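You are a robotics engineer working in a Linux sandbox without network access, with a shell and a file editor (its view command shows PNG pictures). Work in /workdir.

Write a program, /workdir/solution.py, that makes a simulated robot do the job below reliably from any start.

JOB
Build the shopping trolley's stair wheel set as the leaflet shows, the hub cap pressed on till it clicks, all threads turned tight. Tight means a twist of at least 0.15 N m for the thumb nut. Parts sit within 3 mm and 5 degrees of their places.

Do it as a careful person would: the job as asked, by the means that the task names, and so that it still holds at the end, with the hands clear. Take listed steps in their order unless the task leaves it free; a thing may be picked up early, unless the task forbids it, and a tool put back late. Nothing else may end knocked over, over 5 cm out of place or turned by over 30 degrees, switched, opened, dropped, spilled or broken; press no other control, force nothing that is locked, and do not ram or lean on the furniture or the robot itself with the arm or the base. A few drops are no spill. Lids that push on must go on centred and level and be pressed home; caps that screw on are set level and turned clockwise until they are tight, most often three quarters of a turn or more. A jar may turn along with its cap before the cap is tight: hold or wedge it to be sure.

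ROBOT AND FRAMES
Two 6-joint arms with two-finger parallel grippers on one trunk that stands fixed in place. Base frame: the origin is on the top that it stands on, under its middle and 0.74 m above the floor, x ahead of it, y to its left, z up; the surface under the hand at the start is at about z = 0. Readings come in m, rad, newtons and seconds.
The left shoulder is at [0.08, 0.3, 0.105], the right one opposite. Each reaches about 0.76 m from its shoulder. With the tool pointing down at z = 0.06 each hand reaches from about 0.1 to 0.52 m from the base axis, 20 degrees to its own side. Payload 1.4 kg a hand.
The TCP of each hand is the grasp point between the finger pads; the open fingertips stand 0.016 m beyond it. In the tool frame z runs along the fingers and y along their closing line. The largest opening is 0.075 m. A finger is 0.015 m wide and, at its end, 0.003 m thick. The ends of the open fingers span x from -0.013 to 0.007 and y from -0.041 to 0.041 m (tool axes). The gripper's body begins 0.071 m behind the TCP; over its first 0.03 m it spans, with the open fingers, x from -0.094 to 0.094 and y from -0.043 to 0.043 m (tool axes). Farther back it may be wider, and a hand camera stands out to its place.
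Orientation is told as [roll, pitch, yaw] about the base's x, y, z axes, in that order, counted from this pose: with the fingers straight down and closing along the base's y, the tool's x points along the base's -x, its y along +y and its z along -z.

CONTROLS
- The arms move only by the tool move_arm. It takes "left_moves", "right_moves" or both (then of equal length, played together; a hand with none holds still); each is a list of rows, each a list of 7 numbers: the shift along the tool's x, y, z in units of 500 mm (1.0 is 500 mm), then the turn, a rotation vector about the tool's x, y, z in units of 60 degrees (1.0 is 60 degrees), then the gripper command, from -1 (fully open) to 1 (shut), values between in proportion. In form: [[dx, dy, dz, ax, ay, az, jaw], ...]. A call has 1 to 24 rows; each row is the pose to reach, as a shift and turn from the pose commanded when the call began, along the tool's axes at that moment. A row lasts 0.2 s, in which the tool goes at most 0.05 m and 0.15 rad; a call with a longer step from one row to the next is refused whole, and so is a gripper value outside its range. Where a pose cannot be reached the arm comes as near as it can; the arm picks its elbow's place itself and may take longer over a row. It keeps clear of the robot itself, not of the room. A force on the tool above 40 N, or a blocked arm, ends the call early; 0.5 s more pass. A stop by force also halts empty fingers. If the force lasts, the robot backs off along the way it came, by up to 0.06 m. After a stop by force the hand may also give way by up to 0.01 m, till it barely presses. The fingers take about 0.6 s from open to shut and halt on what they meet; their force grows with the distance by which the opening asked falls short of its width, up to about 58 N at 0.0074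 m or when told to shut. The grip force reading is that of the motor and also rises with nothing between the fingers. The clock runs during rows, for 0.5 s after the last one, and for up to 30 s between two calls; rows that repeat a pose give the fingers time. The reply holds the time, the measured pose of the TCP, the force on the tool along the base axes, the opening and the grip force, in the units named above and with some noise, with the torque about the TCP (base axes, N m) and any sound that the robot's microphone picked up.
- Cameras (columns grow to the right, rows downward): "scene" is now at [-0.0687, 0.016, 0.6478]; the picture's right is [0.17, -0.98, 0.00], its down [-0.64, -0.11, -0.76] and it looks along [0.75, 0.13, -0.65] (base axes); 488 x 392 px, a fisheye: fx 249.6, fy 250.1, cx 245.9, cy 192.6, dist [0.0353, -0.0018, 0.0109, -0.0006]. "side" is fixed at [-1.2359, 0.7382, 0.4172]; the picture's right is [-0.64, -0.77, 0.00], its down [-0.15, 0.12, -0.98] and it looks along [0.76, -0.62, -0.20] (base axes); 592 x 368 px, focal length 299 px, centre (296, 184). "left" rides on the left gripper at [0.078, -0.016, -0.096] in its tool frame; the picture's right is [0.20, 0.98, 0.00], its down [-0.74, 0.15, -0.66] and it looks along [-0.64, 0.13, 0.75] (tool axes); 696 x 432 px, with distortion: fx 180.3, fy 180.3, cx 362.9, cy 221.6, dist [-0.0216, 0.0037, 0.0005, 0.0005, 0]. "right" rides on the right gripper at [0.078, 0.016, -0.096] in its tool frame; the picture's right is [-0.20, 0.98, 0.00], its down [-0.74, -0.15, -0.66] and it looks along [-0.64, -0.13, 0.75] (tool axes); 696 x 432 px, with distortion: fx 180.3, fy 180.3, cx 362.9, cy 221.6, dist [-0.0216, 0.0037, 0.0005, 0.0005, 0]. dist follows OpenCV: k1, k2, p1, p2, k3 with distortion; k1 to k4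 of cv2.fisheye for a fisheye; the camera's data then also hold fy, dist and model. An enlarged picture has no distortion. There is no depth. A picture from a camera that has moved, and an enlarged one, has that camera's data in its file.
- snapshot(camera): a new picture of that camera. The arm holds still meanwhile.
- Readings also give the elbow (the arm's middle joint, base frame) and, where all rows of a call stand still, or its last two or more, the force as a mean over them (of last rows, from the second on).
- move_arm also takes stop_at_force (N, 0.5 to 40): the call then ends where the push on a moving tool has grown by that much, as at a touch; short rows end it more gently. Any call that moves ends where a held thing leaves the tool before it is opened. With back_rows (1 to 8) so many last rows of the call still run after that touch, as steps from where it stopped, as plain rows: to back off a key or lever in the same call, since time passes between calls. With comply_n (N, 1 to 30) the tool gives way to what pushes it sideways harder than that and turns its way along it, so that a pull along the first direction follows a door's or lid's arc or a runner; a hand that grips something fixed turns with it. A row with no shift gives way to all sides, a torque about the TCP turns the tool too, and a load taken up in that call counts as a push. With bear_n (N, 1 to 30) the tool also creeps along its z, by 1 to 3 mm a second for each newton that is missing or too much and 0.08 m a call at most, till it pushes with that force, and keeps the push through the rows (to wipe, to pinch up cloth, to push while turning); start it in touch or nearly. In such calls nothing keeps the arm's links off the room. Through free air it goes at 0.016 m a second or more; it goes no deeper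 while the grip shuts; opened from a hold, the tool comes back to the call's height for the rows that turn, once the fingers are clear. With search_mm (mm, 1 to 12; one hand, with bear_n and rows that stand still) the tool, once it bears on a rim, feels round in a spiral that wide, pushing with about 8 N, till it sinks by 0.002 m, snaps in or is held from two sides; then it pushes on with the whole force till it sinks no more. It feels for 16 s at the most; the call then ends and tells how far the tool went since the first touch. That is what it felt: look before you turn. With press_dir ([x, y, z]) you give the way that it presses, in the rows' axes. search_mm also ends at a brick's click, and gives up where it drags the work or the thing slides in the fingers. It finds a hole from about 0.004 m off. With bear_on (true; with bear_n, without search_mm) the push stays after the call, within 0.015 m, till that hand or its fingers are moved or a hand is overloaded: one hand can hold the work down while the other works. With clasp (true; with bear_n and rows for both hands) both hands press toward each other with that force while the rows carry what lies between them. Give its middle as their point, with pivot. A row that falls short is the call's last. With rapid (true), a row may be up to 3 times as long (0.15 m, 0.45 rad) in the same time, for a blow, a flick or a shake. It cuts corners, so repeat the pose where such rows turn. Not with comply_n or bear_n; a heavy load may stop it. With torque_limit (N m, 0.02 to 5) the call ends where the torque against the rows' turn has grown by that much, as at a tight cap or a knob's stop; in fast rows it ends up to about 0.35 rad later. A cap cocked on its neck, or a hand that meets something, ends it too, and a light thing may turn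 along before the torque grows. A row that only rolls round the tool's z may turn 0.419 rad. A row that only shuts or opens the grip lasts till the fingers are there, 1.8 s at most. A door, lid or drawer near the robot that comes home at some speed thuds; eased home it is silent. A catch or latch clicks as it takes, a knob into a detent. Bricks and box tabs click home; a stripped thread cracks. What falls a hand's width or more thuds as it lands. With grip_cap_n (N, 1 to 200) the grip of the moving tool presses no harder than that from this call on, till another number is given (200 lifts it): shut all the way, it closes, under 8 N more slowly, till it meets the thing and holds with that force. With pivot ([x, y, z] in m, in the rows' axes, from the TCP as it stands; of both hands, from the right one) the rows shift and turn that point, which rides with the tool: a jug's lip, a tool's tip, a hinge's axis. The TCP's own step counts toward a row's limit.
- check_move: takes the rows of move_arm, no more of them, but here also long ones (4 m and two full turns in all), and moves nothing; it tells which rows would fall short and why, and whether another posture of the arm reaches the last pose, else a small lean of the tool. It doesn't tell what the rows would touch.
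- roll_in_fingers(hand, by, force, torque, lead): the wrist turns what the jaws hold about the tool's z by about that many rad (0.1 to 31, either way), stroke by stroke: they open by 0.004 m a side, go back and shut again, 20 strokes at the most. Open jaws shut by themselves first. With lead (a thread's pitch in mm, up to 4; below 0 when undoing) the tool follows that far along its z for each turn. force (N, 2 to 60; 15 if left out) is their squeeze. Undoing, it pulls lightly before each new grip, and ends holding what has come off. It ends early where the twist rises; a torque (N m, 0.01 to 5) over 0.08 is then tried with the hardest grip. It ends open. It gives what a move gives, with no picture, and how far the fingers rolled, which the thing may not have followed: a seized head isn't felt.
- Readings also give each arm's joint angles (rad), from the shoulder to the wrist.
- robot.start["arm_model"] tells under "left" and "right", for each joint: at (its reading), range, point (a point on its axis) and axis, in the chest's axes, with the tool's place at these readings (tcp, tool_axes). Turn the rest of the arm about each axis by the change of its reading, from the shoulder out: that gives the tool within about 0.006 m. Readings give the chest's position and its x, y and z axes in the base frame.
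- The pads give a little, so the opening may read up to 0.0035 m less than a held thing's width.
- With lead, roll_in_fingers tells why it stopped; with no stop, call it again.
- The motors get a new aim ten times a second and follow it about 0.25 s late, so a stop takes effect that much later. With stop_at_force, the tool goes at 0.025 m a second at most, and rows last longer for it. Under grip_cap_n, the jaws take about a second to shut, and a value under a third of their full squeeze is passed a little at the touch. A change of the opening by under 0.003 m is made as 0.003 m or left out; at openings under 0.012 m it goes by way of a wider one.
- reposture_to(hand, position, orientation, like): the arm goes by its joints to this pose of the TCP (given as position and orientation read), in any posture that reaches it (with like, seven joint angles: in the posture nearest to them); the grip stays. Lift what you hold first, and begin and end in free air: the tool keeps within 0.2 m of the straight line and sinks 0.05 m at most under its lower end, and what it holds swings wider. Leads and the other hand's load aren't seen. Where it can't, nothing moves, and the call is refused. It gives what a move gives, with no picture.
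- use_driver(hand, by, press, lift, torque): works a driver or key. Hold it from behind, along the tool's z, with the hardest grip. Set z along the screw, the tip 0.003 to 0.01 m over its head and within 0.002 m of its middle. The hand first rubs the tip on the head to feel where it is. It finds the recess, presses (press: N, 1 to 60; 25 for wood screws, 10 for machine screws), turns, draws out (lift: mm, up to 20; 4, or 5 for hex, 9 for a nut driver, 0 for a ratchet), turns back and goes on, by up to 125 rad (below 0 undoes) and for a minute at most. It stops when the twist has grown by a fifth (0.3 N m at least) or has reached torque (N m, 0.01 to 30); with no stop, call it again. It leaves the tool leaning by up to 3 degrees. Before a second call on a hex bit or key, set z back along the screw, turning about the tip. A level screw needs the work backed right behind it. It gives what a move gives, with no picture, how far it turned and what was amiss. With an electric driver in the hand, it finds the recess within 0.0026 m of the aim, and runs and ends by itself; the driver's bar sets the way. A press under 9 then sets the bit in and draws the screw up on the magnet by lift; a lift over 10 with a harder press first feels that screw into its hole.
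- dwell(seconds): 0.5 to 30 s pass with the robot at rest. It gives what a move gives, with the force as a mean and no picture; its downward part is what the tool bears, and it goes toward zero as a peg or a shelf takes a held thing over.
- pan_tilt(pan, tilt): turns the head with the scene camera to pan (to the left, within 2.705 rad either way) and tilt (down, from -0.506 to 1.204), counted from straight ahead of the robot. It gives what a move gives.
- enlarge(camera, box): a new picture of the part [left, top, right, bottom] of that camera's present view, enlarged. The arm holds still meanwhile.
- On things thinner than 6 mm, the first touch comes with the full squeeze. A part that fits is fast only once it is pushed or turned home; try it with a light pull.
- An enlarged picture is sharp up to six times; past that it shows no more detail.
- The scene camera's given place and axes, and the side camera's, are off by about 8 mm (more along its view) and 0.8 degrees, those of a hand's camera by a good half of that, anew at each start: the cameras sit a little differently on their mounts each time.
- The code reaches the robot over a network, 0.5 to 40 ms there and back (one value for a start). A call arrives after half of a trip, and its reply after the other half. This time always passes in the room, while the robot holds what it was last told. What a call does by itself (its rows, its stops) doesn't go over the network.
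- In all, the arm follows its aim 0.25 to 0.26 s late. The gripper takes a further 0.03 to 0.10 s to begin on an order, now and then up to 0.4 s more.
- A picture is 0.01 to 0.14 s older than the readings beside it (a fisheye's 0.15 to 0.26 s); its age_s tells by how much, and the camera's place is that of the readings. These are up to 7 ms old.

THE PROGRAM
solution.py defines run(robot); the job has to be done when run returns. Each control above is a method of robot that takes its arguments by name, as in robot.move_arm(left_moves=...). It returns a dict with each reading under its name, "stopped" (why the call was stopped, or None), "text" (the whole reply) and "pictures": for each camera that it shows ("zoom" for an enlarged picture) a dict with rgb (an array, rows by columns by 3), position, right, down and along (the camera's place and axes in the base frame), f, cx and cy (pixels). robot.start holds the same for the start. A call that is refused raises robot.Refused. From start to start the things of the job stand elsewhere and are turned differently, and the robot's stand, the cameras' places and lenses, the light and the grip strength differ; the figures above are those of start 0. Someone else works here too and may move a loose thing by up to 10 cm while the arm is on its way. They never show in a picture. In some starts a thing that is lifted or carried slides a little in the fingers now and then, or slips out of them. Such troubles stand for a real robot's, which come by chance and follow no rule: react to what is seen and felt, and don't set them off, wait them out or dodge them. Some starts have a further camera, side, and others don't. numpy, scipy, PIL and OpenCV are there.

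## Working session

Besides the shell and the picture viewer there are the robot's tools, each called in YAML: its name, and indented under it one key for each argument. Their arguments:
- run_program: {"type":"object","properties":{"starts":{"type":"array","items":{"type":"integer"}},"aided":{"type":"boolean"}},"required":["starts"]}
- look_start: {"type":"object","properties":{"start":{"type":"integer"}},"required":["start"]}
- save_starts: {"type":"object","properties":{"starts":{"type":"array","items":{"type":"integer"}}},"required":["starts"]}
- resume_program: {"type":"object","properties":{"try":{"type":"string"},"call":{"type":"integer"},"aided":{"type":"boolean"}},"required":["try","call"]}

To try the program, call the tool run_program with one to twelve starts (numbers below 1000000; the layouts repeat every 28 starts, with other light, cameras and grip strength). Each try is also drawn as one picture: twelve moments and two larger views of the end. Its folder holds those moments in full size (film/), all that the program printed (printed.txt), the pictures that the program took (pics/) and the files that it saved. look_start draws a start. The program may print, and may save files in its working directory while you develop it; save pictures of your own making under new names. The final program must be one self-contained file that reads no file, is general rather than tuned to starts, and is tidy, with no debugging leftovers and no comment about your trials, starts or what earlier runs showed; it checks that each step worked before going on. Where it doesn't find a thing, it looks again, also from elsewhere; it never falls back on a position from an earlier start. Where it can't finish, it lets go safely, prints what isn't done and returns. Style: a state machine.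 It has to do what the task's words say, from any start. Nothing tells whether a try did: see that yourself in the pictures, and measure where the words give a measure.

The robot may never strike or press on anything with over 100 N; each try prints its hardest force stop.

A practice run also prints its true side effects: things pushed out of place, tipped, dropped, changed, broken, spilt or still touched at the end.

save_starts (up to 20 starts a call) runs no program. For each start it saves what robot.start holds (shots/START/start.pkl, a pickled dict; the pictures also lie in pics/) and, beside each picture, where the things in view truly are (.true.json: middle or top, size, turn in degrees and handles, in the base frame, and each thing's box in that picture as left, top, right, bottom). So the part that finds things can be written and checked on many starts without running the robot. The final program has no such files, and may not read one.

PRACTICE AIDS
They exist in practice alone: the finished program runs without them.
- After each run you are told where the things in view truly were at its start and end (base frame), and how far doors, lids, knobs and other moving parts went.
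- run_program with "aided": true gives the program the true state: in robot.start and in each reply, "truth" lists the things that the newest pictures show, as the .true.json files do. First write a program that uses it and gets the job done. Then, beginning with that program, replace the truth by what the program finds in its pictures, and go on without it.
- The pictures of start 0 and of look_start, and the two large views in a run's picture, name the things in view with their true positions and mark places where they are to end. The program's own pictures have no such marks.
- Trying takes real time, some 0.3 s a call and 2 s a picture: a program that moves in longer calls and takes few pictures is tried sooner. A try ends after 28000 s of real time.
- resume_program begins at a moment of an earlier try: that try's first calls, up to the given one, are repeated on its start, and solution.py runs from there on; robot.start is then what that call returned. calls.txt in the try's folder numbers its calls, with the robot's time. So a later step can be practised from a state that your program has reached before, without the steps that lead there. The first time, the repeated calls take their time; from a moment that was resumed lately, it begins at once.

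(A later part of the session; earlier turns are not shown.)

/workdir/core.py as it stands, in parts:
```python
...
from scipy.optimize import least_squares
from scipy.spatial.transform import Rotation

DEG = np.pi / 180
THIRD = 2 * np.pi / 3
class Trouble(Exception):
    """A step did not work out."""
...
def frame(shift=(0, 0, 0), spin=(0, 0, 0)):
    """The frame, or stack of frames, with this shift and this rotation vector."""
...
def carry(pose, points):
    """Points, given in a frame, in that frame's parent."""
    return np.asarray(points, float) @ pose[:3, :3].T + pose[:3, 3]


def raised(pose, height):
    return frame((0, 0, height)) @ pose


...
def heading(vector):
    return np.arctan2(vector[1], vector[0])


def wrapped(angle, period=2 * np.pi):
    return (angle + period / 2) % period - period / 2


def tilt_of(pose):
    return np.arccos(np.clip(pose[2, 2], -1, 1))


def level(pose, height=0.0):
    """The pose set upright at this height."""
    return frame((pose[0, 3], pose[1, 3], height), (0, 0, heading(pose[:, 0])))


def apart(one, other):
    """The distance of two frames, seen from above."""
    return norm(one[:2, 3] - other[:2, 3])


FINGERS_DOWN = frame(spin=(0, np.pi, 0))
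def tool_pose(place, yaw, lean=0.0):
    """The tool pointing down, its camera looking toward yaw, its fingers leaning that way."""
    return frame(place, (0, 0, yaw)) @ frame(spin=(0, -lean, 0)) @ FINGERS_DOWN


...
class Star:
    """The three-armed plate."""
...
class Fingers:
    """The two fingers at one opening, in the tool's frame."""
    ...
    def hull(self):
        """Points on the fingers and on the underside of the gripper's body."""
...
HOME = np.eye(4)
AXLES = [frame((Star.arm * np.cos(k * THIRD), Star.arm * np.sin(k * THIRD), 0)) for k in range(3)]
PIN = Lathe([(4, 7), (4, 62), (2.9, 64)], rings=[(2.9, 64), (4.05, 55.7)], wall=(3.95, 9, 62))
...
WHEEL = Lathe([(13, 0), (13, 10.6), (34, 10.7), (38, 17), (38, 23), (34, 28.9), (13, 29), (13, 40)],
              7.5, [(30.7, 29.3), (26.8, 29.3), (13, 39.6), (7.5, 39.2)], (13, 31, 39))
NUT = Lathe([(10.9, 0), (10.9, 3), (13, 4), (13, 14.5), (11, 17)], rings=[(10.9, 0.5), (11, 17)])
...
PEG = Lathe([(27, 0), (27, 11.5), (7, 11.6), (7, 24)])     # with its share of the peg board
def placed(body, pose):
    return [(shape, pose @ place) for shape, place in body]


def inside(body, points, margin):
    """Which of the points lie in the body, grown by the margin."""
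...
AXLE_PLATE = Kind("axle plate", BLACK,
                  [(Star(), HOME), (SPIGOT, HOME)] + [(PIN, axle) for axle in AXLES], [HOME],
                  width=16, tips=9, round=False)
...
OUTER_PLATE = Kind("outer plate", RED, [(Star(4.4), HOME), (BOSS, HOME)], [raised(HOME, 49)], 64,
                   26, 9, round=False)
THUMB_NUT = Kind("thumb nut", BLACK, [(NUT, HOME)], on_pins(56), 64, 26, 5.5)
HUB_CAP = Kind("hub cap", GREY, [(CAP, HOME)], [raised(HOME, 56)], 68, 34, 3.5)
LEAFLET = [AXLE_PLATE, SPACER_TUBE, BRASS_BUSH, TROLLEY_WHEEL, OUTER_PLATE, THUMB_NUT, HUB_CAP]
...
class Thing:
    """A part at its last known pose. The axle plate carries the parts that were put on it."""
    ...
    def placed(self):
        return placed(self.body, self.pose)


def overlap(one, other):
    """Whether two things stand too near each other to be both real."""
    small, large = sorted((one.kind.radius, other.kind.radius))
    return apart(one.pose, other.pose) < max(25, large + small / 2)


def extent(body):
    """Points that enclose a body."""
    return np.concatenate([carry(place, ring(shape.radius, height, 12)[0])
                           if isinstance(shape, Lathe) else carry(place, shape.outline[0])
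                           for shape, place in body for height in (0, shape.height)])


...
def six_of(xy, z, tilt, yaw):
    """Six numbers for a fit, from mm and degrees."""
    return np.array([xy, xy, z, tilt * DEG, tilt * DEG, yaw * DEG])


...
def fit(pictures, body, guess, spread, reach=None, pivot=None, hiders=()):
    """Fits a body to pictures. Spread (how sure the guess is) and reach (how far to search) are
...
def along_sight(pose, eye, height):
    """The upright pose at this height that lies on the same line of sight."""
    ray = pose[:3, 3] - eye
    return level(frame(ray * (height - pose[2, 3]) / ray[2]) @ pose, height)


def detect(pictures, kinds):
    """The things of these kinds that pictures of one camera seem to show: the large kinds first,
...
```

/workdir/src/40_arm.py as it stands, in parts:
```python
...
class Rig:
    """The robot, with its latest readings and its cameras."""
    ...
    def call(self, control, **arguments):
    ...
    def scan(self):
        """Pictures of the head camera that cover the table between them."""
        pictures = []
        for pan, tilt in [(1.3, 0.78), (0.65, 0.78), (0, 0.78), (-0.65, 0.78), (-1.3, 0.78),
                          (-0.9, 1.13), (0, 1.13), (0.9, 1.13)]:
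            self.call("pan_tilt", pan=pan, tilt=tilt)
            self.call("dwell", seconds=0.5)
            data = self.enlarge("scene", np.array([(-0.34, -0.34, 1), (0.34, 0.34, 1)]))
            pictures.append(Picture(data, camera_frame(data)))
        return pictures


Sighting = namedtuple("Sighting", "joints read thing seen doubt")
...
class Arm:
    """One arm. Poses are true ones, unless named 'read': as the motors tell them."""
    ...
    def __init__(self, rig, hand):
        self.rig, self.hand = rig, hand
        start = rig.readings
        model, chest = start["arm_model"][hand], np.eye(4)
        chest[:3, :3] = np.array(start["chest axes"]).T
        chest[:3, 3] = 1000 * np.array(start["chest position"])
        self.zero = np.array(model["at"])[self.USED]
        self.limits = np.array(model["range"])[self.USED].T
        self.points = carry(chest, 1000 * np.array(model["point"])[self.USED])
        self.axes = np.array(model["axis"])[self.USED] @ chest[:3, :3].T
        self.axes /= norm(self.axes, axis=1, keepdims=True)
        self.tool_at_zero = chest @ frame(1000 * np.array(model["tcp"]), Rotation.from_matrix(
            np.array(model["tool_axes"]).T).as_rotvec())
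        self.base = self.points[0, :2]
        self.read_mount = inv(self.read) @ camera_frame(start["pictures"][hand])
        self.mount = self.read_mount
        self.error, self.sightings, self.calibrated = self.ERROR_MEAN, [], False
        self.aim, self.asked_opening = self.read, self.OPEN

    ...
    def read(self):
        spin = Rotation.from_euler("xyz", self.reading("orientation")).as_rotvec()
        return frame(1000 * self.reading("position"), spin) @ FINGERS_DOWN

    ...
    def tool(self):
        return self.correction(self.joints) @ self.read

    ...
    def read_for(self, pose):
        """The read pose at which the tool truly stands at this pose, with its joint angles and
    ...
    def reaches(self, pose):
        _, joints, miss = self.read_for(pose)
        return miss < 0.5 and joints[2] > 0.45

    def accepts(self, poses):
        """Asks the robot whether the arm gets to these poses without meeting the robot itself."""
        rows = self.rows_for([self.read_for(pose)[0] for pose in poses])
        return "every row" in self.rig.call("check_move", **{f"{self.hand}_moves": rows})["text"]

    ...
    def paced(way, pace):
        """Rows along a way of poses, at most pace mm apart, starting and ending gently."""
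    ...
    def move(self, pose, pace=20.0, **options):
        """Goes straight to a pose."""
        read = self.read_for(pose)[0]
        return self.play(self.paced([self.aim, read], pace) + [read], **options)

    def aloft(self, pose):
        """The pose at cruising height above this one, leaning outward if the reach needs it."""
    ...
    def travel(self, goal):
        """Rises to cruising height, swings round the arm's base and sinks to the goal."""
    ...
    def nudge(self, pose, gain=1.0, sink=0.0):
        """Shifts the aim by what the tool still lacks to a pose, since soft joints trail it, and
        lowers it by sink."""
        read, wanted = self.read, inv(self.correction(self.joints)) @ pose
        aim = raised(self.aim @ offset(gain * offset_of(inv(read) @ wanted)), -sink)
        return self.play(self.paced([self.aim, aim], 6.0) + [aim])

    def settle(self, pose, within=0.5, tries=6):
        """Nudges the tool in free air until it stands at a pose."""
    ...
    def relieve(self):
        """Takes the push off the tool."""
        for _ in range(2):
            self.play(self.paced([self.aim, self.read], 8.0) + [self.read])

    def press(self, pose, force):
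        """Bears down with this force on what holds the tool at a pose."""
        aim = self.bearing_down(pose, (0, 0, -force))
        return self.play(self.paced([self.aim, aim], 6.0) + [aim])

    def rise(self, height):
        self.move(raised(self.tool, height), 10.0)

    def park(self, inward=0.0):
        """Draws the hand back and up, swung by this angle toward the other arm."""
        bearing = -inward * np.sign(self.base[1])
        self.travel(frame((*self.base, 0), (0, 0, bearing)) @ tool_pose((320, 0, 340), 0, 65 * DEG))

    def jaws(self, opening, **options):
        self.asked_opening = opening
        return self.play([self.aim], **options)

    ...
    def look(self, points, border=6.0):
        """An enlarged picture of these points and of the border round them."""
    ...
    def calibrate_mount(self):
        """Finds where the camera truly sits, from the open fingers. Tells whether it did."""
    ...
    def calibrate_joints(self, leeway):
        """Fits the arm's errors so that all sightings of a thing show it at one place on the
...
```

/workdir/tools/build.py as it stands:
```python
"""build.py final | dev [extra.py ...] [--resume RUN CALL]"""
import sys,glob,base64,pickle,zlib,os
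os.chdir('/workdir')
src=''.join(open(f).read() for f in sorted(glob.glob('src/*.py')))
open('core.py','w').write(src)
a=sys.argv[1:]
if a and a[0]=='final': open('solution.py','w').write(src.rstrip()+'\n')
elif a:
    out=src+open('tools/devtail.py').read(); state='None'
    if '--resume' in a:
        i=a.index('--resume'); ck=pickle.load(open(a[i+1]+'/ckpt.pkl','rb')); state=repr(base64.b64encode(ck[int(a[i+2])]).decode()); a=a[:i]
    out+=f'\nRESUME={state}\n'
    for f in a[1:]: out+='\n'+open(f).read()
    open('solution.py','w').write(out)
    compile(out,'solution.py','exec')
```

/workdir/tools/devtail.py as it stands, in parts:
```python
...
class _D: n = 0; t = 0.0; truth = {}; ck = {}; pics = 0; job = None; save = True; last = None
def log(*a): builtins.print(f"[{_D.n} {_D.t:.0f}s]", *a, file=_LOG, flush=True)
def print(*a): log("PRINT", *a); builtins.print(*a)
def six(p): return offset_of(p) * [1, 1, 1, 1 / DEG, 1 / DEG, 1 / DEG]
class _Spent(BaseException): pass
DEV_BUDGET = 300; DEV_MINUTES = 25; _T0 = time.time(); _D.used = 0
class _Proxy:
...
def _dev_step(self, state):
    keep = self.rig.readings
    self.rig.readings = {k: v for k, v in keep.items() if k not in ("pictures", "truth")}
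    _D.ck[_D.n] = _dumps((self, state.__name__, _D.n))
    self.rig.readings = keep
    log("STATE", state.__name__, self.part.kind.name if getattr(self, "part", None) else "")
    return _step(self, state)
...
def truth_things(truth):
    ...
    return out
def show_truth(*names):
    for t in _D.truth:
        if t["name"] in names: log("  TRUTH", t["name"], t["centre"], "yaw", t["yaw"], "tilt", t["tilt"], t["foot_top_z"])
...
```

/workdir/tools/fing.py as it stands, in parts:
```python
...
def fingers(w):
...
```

```bash
cd /workdir; python3 - <<'E'
s=open('src/40_arm.py').read()
s=s.replace('''            self.call("dwell", seconds=0.5)
''','').replace("np.array([(-0.34, -0.34, 1), (0.34, 0.34, 1)])","np.array([(-0.34, 0, 1), (0.34, 0, 1)])")
open('src/40_arm.py','w').write(s)
E
cat > src/60_bench.py <<'E'
# ---------------------------------------------------------------------------------------------
# What is known of the table, how it is measured, and where the hands can go
# ---------------------------------------------------------------------------------------------

TURNS = (0, 0.3, -0.3, 0.6, -0.6, 0.9, -0.9, 1.25, -1.25, 1.6, -1.6)
LEANS = np.array([0, 6, 12, 18, 24, 30, 36]) * DEG
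PIN_RANGE = 160.0, 390.0    # from the arm's base: here the hand can turn freely over a pin


def grip_pose(thing, yaw, lean=0.0):
    """The tool's pose for taking a thing."""
    half = (thing.kind.height - thing.kind.tips) / 2
    pinch = carry(thing.pose, (0, 0, thing.kind.tips + half * np.cos(lean) + 6.5 * np.sin(lean)))
    return tool_pose(pinch, yaw, lean) @ frame((-0.5, 0, half - Fingers.tip))


class Bench:
    """One arm does the work; the other, the helper, holds the set while nuts are tightened."""

    def __init__(self, robot):
        self.rig = Rig(robot)
        self.arm, self.helper = (Arm(self.rig, hand) for hand in ("left", "right"))
        self.axle = None        # the axle plate, with all that is on it
        self.loose = []         # the other parts
        self.pegs = []          # the bare pegs of the board
        self.part = None        # the part that is being worked on
        self.seat = None        # its place, in the axle plate's frame
        self.held = None        # its pose in the tool's frame
        self.yaw = 0.0          # the hand's yaw over the seat
        self.pressed = None     # the nut on which the helper presses

    @property
    def in_hand(self):
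        return self.held is not None and self.part in self.loose

    def missing(self):
        """The kinds of which not all parts are known."""
        known = [thing.kind for thing in self.loose + [self.axle] + self.axle.carried]
        return [kind for kind in LEAFLET if known.count(kind) < len(kind.seats)]

    def obstacles(self, *but):
        """The shapes of all that stands on the table, but for some things."""
        things = [thing for thing in self.loose + [self.axle] if thing not in but]
        pegs = self.pegs + [level(thing.pose) for thing in things
                            if thing.kind.stand and thing.pose[2, 3] > 6]
        return [piece for thing in things for piece in thing.placed] + [(PEG, peg) for peg in pegs]

    # -- seeing

    def hiders(self, picture, thing):
        """All that may stand between the camera and a thing."""
        pieces = list(picture.fingers)
        if self.in_hand:
            self.part.pose = picture.tool @ self.held
        if self.pressed:
            pieces.append((Fingers(0), self.helper.tool))
        return pieces + [piece for other in self.loose + [self.axle]
                         if other is not thing and apart(other.pose, thing.pose) < 200
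                         for piece in other.placed]

    def sight(self, thing, slack):
        """Measures a thing that stands within slack mm of its known place. Gives the picture, or
        None if the thing is not there."""
        turn = 0 if thing.kind.round else np.clip(slack / 2, 1.5, 20)
        picture = self.arm.look(extent(thing.placed), slack + 4)
        hiders = self.hiders(picture, thing)
        fits = [fit([picture], thing.body, along_sight(thing.pose, picture.eye, stand)
                    if thing.kind.stand else level(thing.pose), six_of(slack, 0.4, 0.3, turn + 0.01),
                    six_of(slack, 0, 0, turn), hiders=hiders) for stand in {thing.kind.stand, 0}]
        found = max(fits, key=lambda one: one.match + 0.005 * one.pose[2, 3])
        if found.match < 0.55 or found.count < 15:
            return None
        thing.pose = found.pose
        return picture

    def sight_axle(self, slack):
        """Measures the axle plate, and looks farther if it has been moved."""
        start = self.axle.pose
        picture = self.sight(self.axle, slack) or self.sight(self.axle, 35)
        for shift in product((0, -70, 70), repeat=2):
            if picture:
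                return picture
            self.axle.pose = frame((*shift, 0)) @ start
            picture = self.sight(self.axle, 45) and self.sight(self.axle, 4)
        if picture:
            return picture
        self.axle.pose = start
        raise Trouble("the axle plate is not to be seen")

    def sight_seated(self, part):
        """Measures how a part sits on the axle plate. Tells whether it is there."""
        axle, picture = self.axle, self.sight_axle(4)
        rest = Thing(axle.kind, axle.pose, [other for other in axle.carried if other is not part])
        play = 0.2 if part.kind is THUMB_NUT else 0.6
        found = fit([picture], part.body, axle.pose @ part.pose,
                    six_of(play, 2, 0.7, 0.01 if part.kind.round else 0.5), six_of(play, 6, 0, 0),
                    hiders=self.hiders(picture, axle) + rest.placed)
        if found.match > 0.5:
            part.pose = inv(axle.pose) @ found.pose
        log("SITS", part.kind.name, six(inv(self.seat) @ part.pose), truth_of(self, part))
        return found.match > 0.5

    def fit_held(self, picture, held, sliding):
        """Fits the part in the fingers: near a pose, or free to have slid from it."""
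        spread = [3, 0.5, 3, 0.7, 5, 2] if sliding else [1, 0.5, 0.15, 0.5, 1.5, 2]
        turns = np.array([DEG, DEG, 1e-4 if self.part.kind.round else DEG])
        found = fit([picture], self.part.body, picture.tool @ held, np.r_[1, 1, 1, turns] * spread,
                    [5, 0, 7, 0, 0, 0] if sliding else [3, 2, 0, 0, 0, 0],
                    pivot=picture.tool @ frame((0, 0, 10)), hiders=picture.fingers)
        return found._replace(pose=inv(picture.tool) @ found.pose)

    def sight_held(self, bias=None):
        """Measures how the part lies in the fingers. Right after the grip its height is known, so
        that tells the bias of a free fit, by which later slides are measured. Gives the bias."""
        arm, kind = self.arm, self.part.kind
        if abs(arm.opening - kind.width + 1) > 4:
            raise Trouble(f"the {kind.name} is not in the fingers")
        picture = arm.look(extent(placed(kind.body, arm.tool @ self.held)), 10)
        firm, free = (self.fit_held(picture, self.held, sliding) for sliding in (False, True))
        if bias is None:
            bias = np.clip(firm.pose[2, 3] - free.pose[2, 3], -1.5, 1.5)
        slide = free.pose[2, 3] + bias - self.held[2, 3]
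        if free.match > firm.match + 0.1 or (abs(slide) > 0.9 and free.match > firm.match - 0.02):
            log("SLID", slide, six(inv(self.held) @ free.pose))
            firm = self.fit_held(picture, raised(free.pose, bias), False)
        if firm.match < 0.5:
            raise Trouble(f"the {kind.name} does not lie in the fingers as it should")
        self.held = firm.pose
        log("held", six(self.held))
        return bias

    def add_sighting(self, arm, thing, slack, leeway):
        """Improves an arm's calibration by one view of a thing. Tells whether it saw the thing."""
        picture = arm.look(extent(thing.placed), slack + 10)
        found = fit([picture], thing.body, thing.pose, six_of(slack, slack / 3, slack / 8, 5),
                    six_of(slack, 0, 0, 8), hiders=picture.fingers)
        if found.match < 0.6:
            return False
        arm.sightings.append(Sighting(arm.joints, picture.read, thing,
                                      inv(picture.camera) @ found.pose, found.doubt))
        arm.calibrate_joints(leeway)
        return True

    def foot(self):
        """How far the held part's foot is off its seat's axis, and its height."""
        lack = inv(self.on_axis(0) @ self.held) @ self.arm.tool @ self.held
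        turn = 0 if self.part.kind.round else abs(heading(lack[:, 0])) * Star.arm
        log("foot", six(lack), "push %.1f" % self.arm.push)
        return norm(lack[:2, 3]) + 0.5 * turn, lack[2, 3]

    # -- planning

    def lookout(self, place):
        """A pose near the arm's base from which the hand's camera sees a place."""
        distance = norm(place[:2] - self.arm.base)
        out = np.clip(distance - 30, 180, 320)
        lean = max(0.0, np.arctan2(distance - out + 80, 224) - 28 * DEG)
        return (frame((*self.arm.base, 0), (0, 0, heading(place[:2] - self.arm.base)))
                @ tool_pose((out, 0, Arm.CRUISE), 0, lean))

    def has_room(self, pose, width, rise):
        """Whether the hand, opened for this width, can sink to a pose from rise mm above it."""
        arm = self.arm
        hand = carry(pose, Fingers(width + 18).hull())
        if (hand[:, 2].min() < 1.5 or inside(self.obstacles(self.part), hand, 3).any()
                or not arm.reaches(pose) or not arm.reaches(raised(pose, rise))):
            return False
        inward = frame(np.r_[8 * (arm.base - pose[:2, 3]) / norm(arm.base - pose[:2, 3]), -6])
        return arm.accepts([arm.aloft(pose), raised(pose, rise), pose, inward @ pose])

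    def seat_pose(self, held, yaw, height):
        """The tool's pose that holds the part upright over its seat, its foot at this height."""
        kind = self.part.kind
        mouth = self.axle.pose @ raised(self.seat, kind.entry - self.seat[2, 3])
        upright = level(mouth, mouth[2, 3] + height - kind.entry)
        lack = yaw - heading(-(upright @ inv(held))[:, 0])
        if not kind.round:
            lack = THIRD * np.round(lack / THIRD)
        return upright @ frame(spin=(0, 0, lack)) @ inv(held)

    def on_axis(self, height):
        return self.seat_pose(self.held, self.yaw, height)

    def plan_seating(self, held):
        """The hand's yaw for putting on a part that it holds so; None if there is none."""
        kind, height = self.part.kind, self.seat[2, 3]
        for turn in TURNS if kind.round else (0, 1.0, -1.0):
            yaw = self.arm.bearing(self.axle.pose @ self.seat) + turn
            if self.has_room(self.seat_pose(held, yaw, height), kind.width, kind.entry + 8 - height):
                return yaw
        return None

    def plan_grip(self):
        """The hand's yaw and lean for taking the part."""
        part = self.part
        for lean, turn in product(LEANS, TURNS):
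            yaw = self.arm.bearing(part.pose) + turn
            pose = grip_pose(part, yaw, lean)
            if self.has_room(pose, part.kind.width, 35) and (
                    part.kind.round or self.plan_seating(inv(pose) @ part.pose) is not None):
                return yaw, lean
        raise Trouble(f"there is no room to take the {part.kind.name}")

    def plan_stroke(self):
        """The yaws at which the longest clockwise stroke round the seat's pin starts and ends."""
        bearing, runs = self.arm.bearing(self.axle.pose @ self.seat), [[]]
        for yaw in bearing + np.linspace(1.55, -1.55, 11):
            pose = self.seat_pose(self.held, yaw, self.seat[2, 3] - 2)
            if self.arm.reaches(raised(pose, 20)) and self.arm.accepts([raised(pose, 20), pose]):
                runs[-1].append(yaw)
            else:
                runs.append([])
        longest = max(runs, key=len)
        log("stroke range", np.array(longest) - bearing)
        if len(longest) < 3:
            raise Trouble("there is no room to turn the nut")
        return longest[0], longest[-1]

    def plan_place(self, nuts):
        """The pose nearest to its own at which the axle plate's pins are all in easy reach. If
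        nuts are given, one of them is to point at the helper: that one is given with the pose."""
        hub, radius = self.axle.pose[:2, 3], Star.arm + (WHEEL.radius if nuts else Star.tip)
        shifts = np.arange(-80, 81, 8.0)
        x, y, turn = np.array(list(product(shifts, shifts, np.linspace(-2.4, 2.4, 49)))).T
        poses = frame(np.c_[x, y, 0 * x]) @ self.axle.pose @ frame(spin=np.outer(turn, (0, 0, 1)))
        hubs, pins = poses[:, :2, 3], (poses[:, None] @ np.array(AXLES))[..., :2, 3]
        reach = norm(pins - self.arm.base, axis=2)
        awkward = np.maximum(PIN_RANGE[0] - reach, 0) + np.maximum(reach - PIN_RANGE[1], 0)
        others = KDTree(extent(self.obstacles(self.axle))[:, :2])
        crowded = np.maximum(radius + 6 - others.query(hubs)[0],
                             WHEEL.radius + 6 - others.query(pins)[0].min(1)).clip(0)
        cost = norm(hubs - hub, axis=1) + 12 * np.abs(turn) + 20 * crowded
        plans = [] if nuts else [(cost + 4 * awkward.max(1), None)]
        for nut in nuts:
            pin = int(np.argmin([apart(nut.pose, axle) for axle in AXLES]))
            askew = np.abs(wrapped(heading((pins[:, pin] - hubs).T)
                                   - heading((self.helper.base - hubs).T)))
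            plans.append((cost + 4 * np.delete(awkward, pin, 1).max(1)
                          + 400 * np.maximum(askew - 0.2, 0), nut))
        cost, nut = min(plans, key=lambda plan: plan[0].min())
        return level(poses[cost.argmin()]), nut

    def pressing_pose(self, nut):
        """The pose in which the helper's shut fingers touch the top of a nut. They come in flat and
        on edge, to leave the other hand room."""
        top = self.axle.pose @ raised(nut.pose, NUT.height)
        leaning = tool_pose(top[:3, 3], self.helper.bearing(top), 52 * DEG)
        rolled = min((leaning @ frame(spin=(0, 0, roll)) for roll in (-np.pi / 2, np.pi / 2)),
                     key=lambda pose: pose[0, 0])
        return rolled @ frame((-1.5, 2.8 * np.sign(rolled[2, 1]), -Fingers.tip))


E
cat > src/70_job.py <<'E'
# ---------------------------------------------------------------------------------------------
# The job, as a state machine: each state gives the next one
# ---------------------------------------------------------------------------------------------

PITCH = 1.25        # of the pins' thread
CAUGHT = 62.6       # a nut with its foot below this height has caught the thread
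TIGHT = 0.28        # N m on top of the running twist; 0.15 is asked
OUTLOOKS = 8        # how many ways there are to look for a missing part
PATIENCE = 6        # how many troubles in a row are borne


class Job(Bench):
    def __init__(self, robot):
        super().__init__(robot)
        self.todo = [(kind, seat) for kind in LEAFLET[1:] for seat in kind.seats]
        self.leads = []             # where parts seem to be
        self.head_error = HOME      # what puts the head camera's leads right
        self.outlook = 1
        self.arranged = False
        self.troubles = self.tries = 0

    def run(self, state):
        for _ in range(2000):
            try:
                state = self.step(state)
            except Trouble as trouble:
                print(f"In '{state.__name__}': {trouble}.")
                self.troubles += 1
                state = (None if state in (self.give_up, self.finish) else
                         self.recover if self.troubles <= PATIENCE else self.give_up)
            if state is None:
                break
        for kind, _ in self.todo:
            print(f"Not done: a {kind.name} is not put on.")
        for _ in self.slack_nuts():
            print("Not done: a thumb nut is not tight.")

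    def step(self, state):
        return state()

    def slack_nuts(self):
        return [part for part in (self.axle.carried if self.axle else [])
                if part.kind is THUMB_NUT and not part.tight]

    # -- getting to know the table

    def survey(self):
        """Finds the plates with the head camera. The arm nearer to the axle plate is to work."""
        arms = self.arm, self.helper
        for arm in arms:
            arm.park()
        if self.troubles:
            arms[self.troubles % 2].park(0.9)
        self.leads = detect(self.rig.scan(), LEAFLET)
        plates = [next((lead for lead in self.leads if lead.kind is kind), None)
                  for kind in (AXLE_PLATE, OUTER_PLATE)]
        log("leads", [(lead.kind.name[:5], truth_of(self, lead)) for lead in self.leads])
        if None in plates:
            raise Trouble("the plates are not to be seen")
        self.axle, self.loose = plates[0], plates[1:]
        self.arm, self.helper = sorted(arms, key=lambda arm: norm(arm.base - plates[0].pose[:2, 3]))
        self.helper.park()
        return self.calibrate

    def calibrate(self):
        """Views the two plates from several sides, to learn the errors of the arm's readings."""
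        arm, axle, outer = self.arm, self.axle, self.loose[0]
        guesses, arm.sightings = {axle: axle.pose, outer: outer.pose}, []
        for thing, turn, lean, height, ahead in [
                (outer, 0, 10, 128, 0), (outer, 0.8, 10, 128, 0), (outer, -0.8, 10, 128, 0),
                (outer, 0, 30, 110, 50), (outer, 0, 0, 80, -30), (axle, 0, 0, 120, 20),
                (axle, 1.0, 0, 110, 20), (axle, -1.0, 0, 110, 20), (axle, 0, 25, 128, 50)]:
            pose = (frame((*thing.pose[:2, 3], height), (0, 0, arm.bearing(thing.pose) + turn))
                    @ tool_pose((ahead, 0, 0), 0, lean * DEG))
            pose = pose if arm.reaches(pose) else arm.aloft(pose)
            if arm.accepts([pose]):
                arm.travel(pose)
                arm.mounted = arm.mounted or arm.calibrate_mount()
                seen = sum(one.thing is thing for one in arm.sightings)
                self.add_sighting(arm, thing, (55, 25, 15)[min(seen, 2)], 100)
        seen = [one.thing for one in arm.sightings]
        if not arm.mounted or len(seen) < 4 or axle not in seen or outer not in seen:
            raise Trouble("the hand's camera did not see the plates well enough")
        self.head_error = frame(np.mean([thing.pose[:3, 3] - guess[:3, 3]
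                                         for thing, guess in guesses.items()], axis=0))
        for lead in self.leads:
            lead.pose = self.head_error @ lead.pose
        arm.calibrated = True
        log("plates", truth_of(self, axle), truth_of(self, outer), "head", self.head_error[:3, 3])
        return self.choose

    def search(self):
        """Looks for missing parts, each time from somewhere else."""
        arm, outlook = self.arm, self.outlook
        self.outlook += 1
        if outlook < 2:
            arm.park(0.9 * outlook)
            self.leads = detect(self.rig.scan(), self.missing())
            for lead in self.leads:
                lead.pose = self.head_error @ lead.pose
        else:
            bearing = np.linspace(-1.3, 1.2, OUTLOOKS - 2)[outlook - 2]
            sector = frame((*arm.base, 0), (0, 0, bearing))
            arm.travel(self.lookout(carry(sector, (230, 0, 0))))
            self.leads = detect([arm.look(carry(sector, [(out, -70, 0), (out + 130, 70, 0)]), 30)
                                 for out in (130, 260)], self.missing())
        log("leads", [(lead.kind.name[:5], truth_of(self, lead)) for lead in self.leads])
        return self.choose

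    def verify(self):
        """Follows up the best lead with the hand's camera."""
        lead, known = self.leads.pop(0), self.loose + [self.axle]
        if lead.kind in self.missing() and not any(overlap(lead, thing) for thing in known):
            self.leads = [other for other in self.leads
                          if other.kind is not lead.kind or not overlap(other, lead)]
            self.arm.asked_opening = Arm.OPEN
            self.arm.travel(self.arm.aloft(self.lookout(lead.pose[:3, 3])))
            if (self.sight(lead, 24) and self.sight(lead, 3)
                    and not any(overlap(lead, thing) for thing in known)):
                self.loose.append(lead)
            log("verified", lead in self.loose, lead.kind.name, truth_of(self, lead))
        return self.choose

    # -- deciding

    def choose(self):
        self.part, self.held, self.tries = None, None, 0
        if self.missing() and (self.leads or self.outlook < OUTLOOKS) and not self.pressed:
            return self.verify if self.leads else self.search
        self.leads = []
        slack = self.slack_nuts()
        ready = [nut for nut in slack
                 if nut.pose[2, 3] > CAUGHT or self.pressed not in (None, nut)]
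        if ready:
            self.part = ready[0]
            self.seat = min(THUMB_NUT.seats, key=lambda seat: apart(seat, self.part.pose))
            return self.reach_nut
        if self.pressed:
            return self.unhold
        if not self.todo:
            return self.finish
        kind, self.seat = self.todo[0]
        if not self.arranged or (kind is HUB_CAP and slack):
            return self.arrange
        parts = [thing for thing in self.loose if thing.kind is kind]
        if not parts:
            raise Trouble(f"no {kind.name} is to be found")
        self.part = min(parts, key=lambda thing: norm(thing.pose[:2, 3] - self.arm.base))
        return self.approach

    # -- putting a part on

    def approach(self):
        arm, part = self.arm, self.part
        self.grip = self.plan_grip()
        arm.asked_opening = part.kind.width + 18
        for gap, slack in ((20, 15), (5, 4)):
            above = raised(grip_pose(part, *self.grip), part.kind.height - part.kind.tips + gap)
            (arm.travel if gap > 10 else arm.move)(above)
            arm.settle(above, gap / 5)
            if not self.sight(part, slack):
                self.loose.remove(part)
                raise Trouble(f"the {part.kind.name} is no longer where it was")
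        log("part", truth_of(self, part), "grip", self.grip[0] - arm.bearing(part.pose), self.grip[1] / DEG)
        return self.grasp

    def grasp(self):
        arm, part = self.arm, self.part
        pose = grip_pose(part, *self.grip)
        arm.move(pose, 8.0)
        arm.settle(pose, 0.6)
        arm.jaws(0, grip_cap_n=30)
        if part.pose[2, 3] > 6:
            self.pegs.append(level(part.pose))
        self.held = inv(arm.tool) @ part.pose
        self.bias = self.sight_held()
        arm.move(raised(arm.tool, 35), 6.0)
        self.sight_held(self.bias)
        return self.bring

    def bring(self):
        kind = self.part.kind
        if kind is THUMB_NUT:
            self.stroke = self.plan_stroke()
        self.yaw = self.stroke[0] if kind is THUMB_NUT else self.plan_seating(self.held)
        if self.yaw is None:
            raise Trouble(f"there is no room to put the {kind.name} on")
        self.arm.travel(self.on_axis(max(kind.entry, PIN.height) + 10))
        self.sight_held(self.bias)
        self.sight_axle(8)
        return self.align

    def align(self):
        """Brings the part's foot right over its seat, by the hand's camera."""
        entry = self.part.kind.entry
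        for _ in range(16):
            off, height = self.foot()
            if off < 0.7 and height < entry + 3.5:
                break
            self.arm.nudge(self.on_axis(max(entry + 2, height - (15 if off < 3 else 0))), 0.8)
            self.sight_axle(2)
        before = self.held
        self.sight_held(self.bias)
        if self.foot()[0] > 1.5 or apart(before, self.held) > 0.6:
            return self.try_again("the part does not come over its seat")
        return self.enter

    def try_again(self, reason):
        self.tries += 1
        log("AGAIN", reason)
        if self.tries > 3:
            raise Trouble(reason)
        return self.align

    def sink(self, step):
        """Lowers the aim by a step, keeping the part on its axis. Gives the foot's new height."""
        reply = self.arm.nudge(self.on_axis(self.foot()[1]), 0.6, step)
        self.clicked = self.clicked or "click" in reply["text"]
        return self.foot()[1]

    def enter(self):
        """Lowers the part until it is on its pin or stands on it."""
        arm, kind = self.arm, self.part.kind
        height, free, self.clicked = self.foot()[1], max(arm.push, 0), False
        for _ in range(10):
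            if height < kind.entry - 3 or arm.push > free + 6:
                break
            height = self.sink(2.5)
        if kind is THUMB_NUT and abs(height - kind.entry) < 3:
            return self.catch_thread
        if kind is not THUMB_NUT and height < kind.entry - 3:
            return self.push_home
        arm.relieve()
        arm.nudge(self.on_axis(max(height, kind.entry) + 4))
        self.sight_held(self.bias)
        self.sight_axle(2)
        return self.try_again(f"the {kind.name} does not go on")

    def push_home(self):
        arm, snaps = self.arm, self.part.kind is HUB_CAP
        left = self.foot()[1] - self.seat[2, 3]
        for _ in range(30):
            if self.clicked or arm.push > (35 if snaps else 30 if left > 1.2 else 10):
                break
            left = self.sink(8 if left > 8 and arm.push < 24 else 4) - self.seat[2, 3]
        arm.relieve()
        return self.release

    def catch_thread(self):
        self.turn_to(self.stroke[1], self.foot()[1] - 4, 0.146)
        return self.release

    def release(self):
        arm, part = self.arm, self.part
        part.pose = raised(self.seat, max(0.0, self.foot()[1] - self.seat[2, 3]))
        arm.jaws(part.kind.width + 12)
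        self.held = None
        self.loose.remove(part)
        self.axle.carried.append(part)
        arm.rise(30)
        return self.inspect

    def inspect(self):
        """Checks that the part sits where it belongs."""
        part = self.part
        if not self.sight_seated(part):
            self.axle.carried.remove(part)
            raise Trouble(f"the {part.kind.name} did not stay on")
        if part.kind is not THUMB_NUT and part.pose[2, 3] - self.seat[2, 3] > 2:
            return self.regrip
        self.todo.pop(0)
        self.troubles = 0
        return self.choose

    def regrip(self):
        """Takes hold again of a part that sits too high, to push it home."""
        arm, part = self.arm, self.part
        self.tries += 1
        if self.tries > 5:
            print(f"The {part.kind.name} does not go home.")
            return self.give_up
        standing = Thing(part.kind, self.axle.pose @ part.pose)
        pose = grip_pose(standing, heading(-arm.tool[:, 0]), tilt_of(arm.tool @ FINGERS_DOWN))
        arm.move(pose, 8.0)
        arm.settle(pose, 0.6)
        arm.jaws(0, grip_cap_n=50)
        self.axle.carried.remove(part)
        self.loose.append(part)
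        self.held, self.clicked = inv(arm.tool) @ standing.pose, False
        return self.push_home

    # -- turning the nuts

    def turn_to(self, yaw, height, pace=0.29):
        """Turns the hand about the seat's axis."""
        arm = self.arm
        yaws = np.linspace(self.yaw, yaw, 1 + int(np.ceil(abs(yaw - self.yaw) / pace)))
        reads = [arm.read_for(self.seat_pose(self.held, one, height))[0] for one in yaws]
        self.yaw = yaw
        return arm.play(arm.paced([arm.aim, reads[0]], 6.0) + reads[1:] + 2 * reads[-1:], rapid=True)

    def take_nut(self, force):
        """Goes back round the nut with open fingers and grips it. Gives the nut's height."""
        height = self.part.pose[2, 3]
        self.turn_to(self.stroke[0], height)
        self.arm.settle(self.on_axis(height), 1.0, 2)
        self.arm.jaws(0, grip_cap_n=force)
        if abs(self.arm.opening - THUMB_NUT.width + 1) > 4:
            raise Trouble("the nut is not in the fingers")
        return height

    def leave_nut(self):
        self.arm.jaws(THUMB_NUT.width + 14)
        if not self.sight_seated(self.part):
            self.arm.rise(30)
            self.check_nut()

    def check_nut(self):
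        if not self.sight_seated(self.part):
            self.axle.carried.remove(self.part)
            self.todo.insert(0, (THUMB_NUT, self.seat))
            raise Trouble("a nut has come off")

    def reach_nut(self):
        arm, height = self.arm, self.part.pose[2, 3]
        self.held = inv(grip_pose(Thing(THUMB_NUT, HOME), 0))
        self.stroke, self.running = self.plan_stroke(), []
        self.yaw, arm.asked_opening = self.stroke[0], THUMB_NUT.width + 14
        over = self.on_axis(height + 25)
        (arm.move if apart(arm.tool, over) < 15 else arm.travel)(over)
        self.check_nut()
        arm.settle(self.on_axis(height + 15), 1.0)
        return self.wind

    def wind(self):
        """One stroke down the thread, with a grip so light that it slips before it could harm.
        A set that is not held gets only as many strokes as make the nut catch."""
        left = self.part.pose[2, 3] - (self.seat[2, 3] if self.pressed else CAUGHT)
        if left < (0.5 if self.pressed else 0):
            if self.pressed:
                return self.tighten
            self.arm.rise(30)
            return self.choose
        height = self.take_nut(15)
        self.turn_to(self.stroke[1], height - (1.5 if self.pressed else 5))
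        self.running.append(self.arm.twist)
        self.leave_nut()
        promised = PITCH * (self.stroke[0] - self.stroke[1]) / (2 * np.pi)
        self.tries = self.tries + 1 if height - self.part.pose[2, 3] < 0.3 * promised else 0
        if self.tries > 2 and self.pressed and left < 1.5:
            return self.tighten
        if self.tries > 3:
            raise Trouble("the nut does not run down its thread")
        return self.wind

    def tighten(self):
        """Turns the nut on in small steps, with a hard grip, until the twist has grown enough."""
        arm, nut = self.arm, self.part
        running = np.clip(np.median(self.running or [0.06]), 0.0, 0.15)
        for _ in range(5):
            height = self.take_nut(45)
            for yaw in np.arange(self.stroke[0], self.stroke[1], -0.14)[1:]:
                self.turn_to(yaw, height - 1)
                if arm.twist - running > TIGHT:
                    self.rig.call("dwell", seconds=0.5)
                    nut.tight = arm.twist - running > TIGHT - 0.03
                    if nut.tight:
                        break
            self.leave_nut()
            if nut.tight:
                self.troubles = 0
                arm.rise(30)
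                return self.choose
        raise Trouble("the nut does not get tight")

    # -- placing and holding the set

    def arrange(self):
        """Slides the axle plate, by its middle, to where both hands can work on it."""
        arm, axle, slack = self.arm, self.axle, self.slack_nuts()
        nuts = [part for part in axle.carried if part.kind is THUMB_NUT]
        arm.travel(self.lookout(axle.pose[:3, 3]))
        self.sight_axle(8)
        goal, self.to_press = self.plan_place([nut for nut in nuts if nut.tight] or slack)
        turn = heading((inv(axle.pose) @ goal)[:, 0])
        log("arrange", goal[:2, 3] - axle.pose[:2, 3], turn)
        self.arranged = True
        if apart(goal, axle.pose) > 10 or abs(turn) > 0.15:
            self.slide(goal, turn)
        return self.hold if nuts else self.choose

    def slide(self, goal, turn):
        arm, axle = self.arm, self.axle
        kind, height = (OUTER_PLATE, OUTER_PLATE.seats[0][2, 3]) if axle.carried else (axle.kind, 0)

        def grip(pose, yaw):
            return grip_pose(Thing(kind, level(pose, height)), yaw)

        for yaw in arm.bearing(axle.pose) - turn / 2 + np.array(TURNS):
            if self.has_room(grip(axle.pose, yaw), kind.width, 40) and arm.accepts(
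                    [grip(goal, yaw + turn)]):
                break
        else:
            raise Trouble("there is no room to take the axle plate")
        arm.asked_opening = kind.width + 18
        arm.travel(raised(grip(axle.pose, yaw), 75 - height - kind.tips))
        self.sight_axle(4)
        arm.move(raised(grip(axle.pose, yaw), 14), 8.0)
        arm.settle(raised(grip(axle.pose, yaw), 14), 1.0)
        arm.move(grip(axle.pose, yaw), 8.0)
        arm.settle(grip(axle.pose, yaw), 0.8)
        arm.jaws(0, grip_cap_n=30)
        held = inv(arm.tool) @ axle.pose
        try:
            arm.move(goal @ inv(held), 8.0)
        finally:
            axle.pose = level(arm.tool @ held)
        arm.jaws(kind.width + 12)
        arm.rise(75 - height - kind.tips)
        self.sight_axle(10)
        log("arranged", truth_of(self, axle))

    def hold(self):
        """The helper finds the nut that points at it, and presses on it."""
        arm, helper, nut = self.arm, self.helper, self.to_press
        away = heading(self.axle.pose[:2, 3] - helper.base)
        aside = carry(level(self.axle.pose), (0, 0, 0)) + 110 * np.array([np.cos(away), np.sin(away), 0])
        arm.travel(self.lookout(aside))
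        helper.mounted = helper.mounted or helper.calibrate_mount()
        pose, seen = self.pressing_pose(nut), 0
        standing = Thing(AXLE_PLATE, self.axle.pose, self.axle.carried)
        helper.travel(raised(pose, 70))
        for height in (70, 45, 25, 12):
            helper.move(raised(pose, height))
            seen += self.add_sighting(helper, standing, (45, 20, 10, 10)[min(seen, 3)], 0.01)
            if not seen or not helper.mounted:
                raise Trouble("the helper does not see the set")
        helper.jaws(0, grip_cap_n=20)
        helper.settle(raised(pose, 6), 1.5)
        self.pressed = nut
        helper.nudge(raised(pose, -3))
        for force in (4, 9):
            helper.press(pose, force)
            log("HOLD", force, six(inv(pose) @ helper.tool), helper.tool[:3, 3] - pose[:3, 3])
            if norm(helper.tool[:3, 3] - pose[:3, 3]) > 12:
                raise Trouble("the helper's fingers missed the nut")
        return self.choose

    def unhold(self):
        self.lift_helper()
        return self.choose

    def lift_helper(self):
        helper = self.helper
        if self.pressed:
            helper.relieve()
            self.pressed = None
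            helper.rise(40)
        helper.asked_opening = Arm.OPEN
        helper.park()

    # -- troubles, and the end

    def recover(self):
        """Gets the hands clear, and goes on from what is then the case."""
        arm, part = self.arm, self.part
        self.outlook, self.tries = 0, 0
        if not arm.calibrated:
            return self.survey
        arm.relieve()
        if self.in_hand and abs(arm.opening - part.kind.width + 1) < 4:
            off, height = self.foot()
            if off < 3 and height < part.kind.entry - 3:
                return self.release
            arm.move(arm.aloft(arm.tool), 8.0)
            return self.bring
        if self.in_hand:
            self.loose.remove(part)
        arm.jaws(min(arm.opening + 14, Arm.OPEN))
        self.held = None
        arm.move(arm.aloft(arm.tool), 10.0)
        self.lift_helper()
        if part in self.axle.carried and self.todo[0][1] is self.seat:
            return self.inspect
        return self.choose

    def give_up(self):
        """Sets down what is in the hand."""
        arm = self.arm
        arm.relieve()
        if self.in_hand:
            others = KDTree(extent(self.obstacles(self.part))[:, :2])
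            spots = [arm.base + out * np.array([np.cos(bearing), np.sin(bearing)])
                     for out in (220, 270, 320) for bearing in np.linspace(-1, 1, 11)]
            spot = frame((*max(spots, key=lambda xy: others.query(xy)[0]), 0))
            turn = arm.bearing(spot) - heading(-inv(self.held)[:, 0])
            arm.travel(spot @ frame(spin=(0, 0, turn)) @ inv(self.held))
        arm.jaws(min(arm.opening + 14, Arm.OPEN))
        return self.finish

    def finish(self):
        self.lift_helper()
        self.arm.park()


def run(robot):
    job = Job(robot)
    job.run(job.survey)

E
python3 - <<'E'
import re
def sub(f,a,b):
    s=open(f).read(); assert a in s,(f,a); open(f,'w').write(s.replace(a,b))
sub('/workdir/src/10_head.py',"from scipy.spatial.transform","from scipy.spatial import KDTree\nfrom scipy.spatial.transform")
sub('/workdir/src/40_arm.py',"self.error, self.sightings, self.calibrated = self.ERROR_MEAN, [], False","self.error, self.sightings = self.ERROR_MEAN, []\n        self.mounted = self.calibrated = False")
sub('/workdir/tools/build.py',"open('solution.py','w').write(src.rstrip()+'\\n')","open('solution.py','w').write(''.join(l for l in src.splitlines(True) if not l.lstrip().startswith('log(')).rstrip()+'\\n')")
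sub('/workdir/tools/build.py',"open('core.py','w').write(src)","open('core.py','w').write(''.join(l for l in src.splitlines(True) if not l.lstrip().startswith('log(')))")
sub('/workdir/tools/devtail.py',"def show_truth","""def truth_of(job, thing):
    pose = job.axle.pose @ thing.pose if job.axle and thing in job.axle.carried else thing.pose
    same = [t for t in truth_things(_D.truth) if t.kind is thing.kind]
    if not same: return "T?"
    t = min(same, key=lambda t: apart(t.pose, pose)); d = pose[:3, 3] - t.pose[:3, 3]
    return "T(%.0f,%.0f,%.1f|z%.0f y%.0f)" % (*d, t.pose[2, 3], heading(t.pose[:, 0]) / DEG)
def show_truth""")
sub('/workdir/tools/devtail.py',"DEV_BUDGET = 300; DEV_MINUTES = 25","DEV_BUDGET = 1600; DEV_MINUTES = 60")
sub('/workdir/tools/devtail.py',"""    _D.ck[_D.n] = _dumps""","""    if state.__name__ not in ("verify", "align", "enter"): _D.ck[_D.n] = _dumps""")
sub('/workdir/tools/devtail.py',"""    log("STATE", state""","""    if state.__name__ == globals().get("STOP_AT"): raise _Spent("stop")
    log("STATE", state""")
E
python3 tools/build.py; python3 -m pyflakes core.py 2>/dev/null | head; python3 -c "import core"
```

```text
(no output)
```

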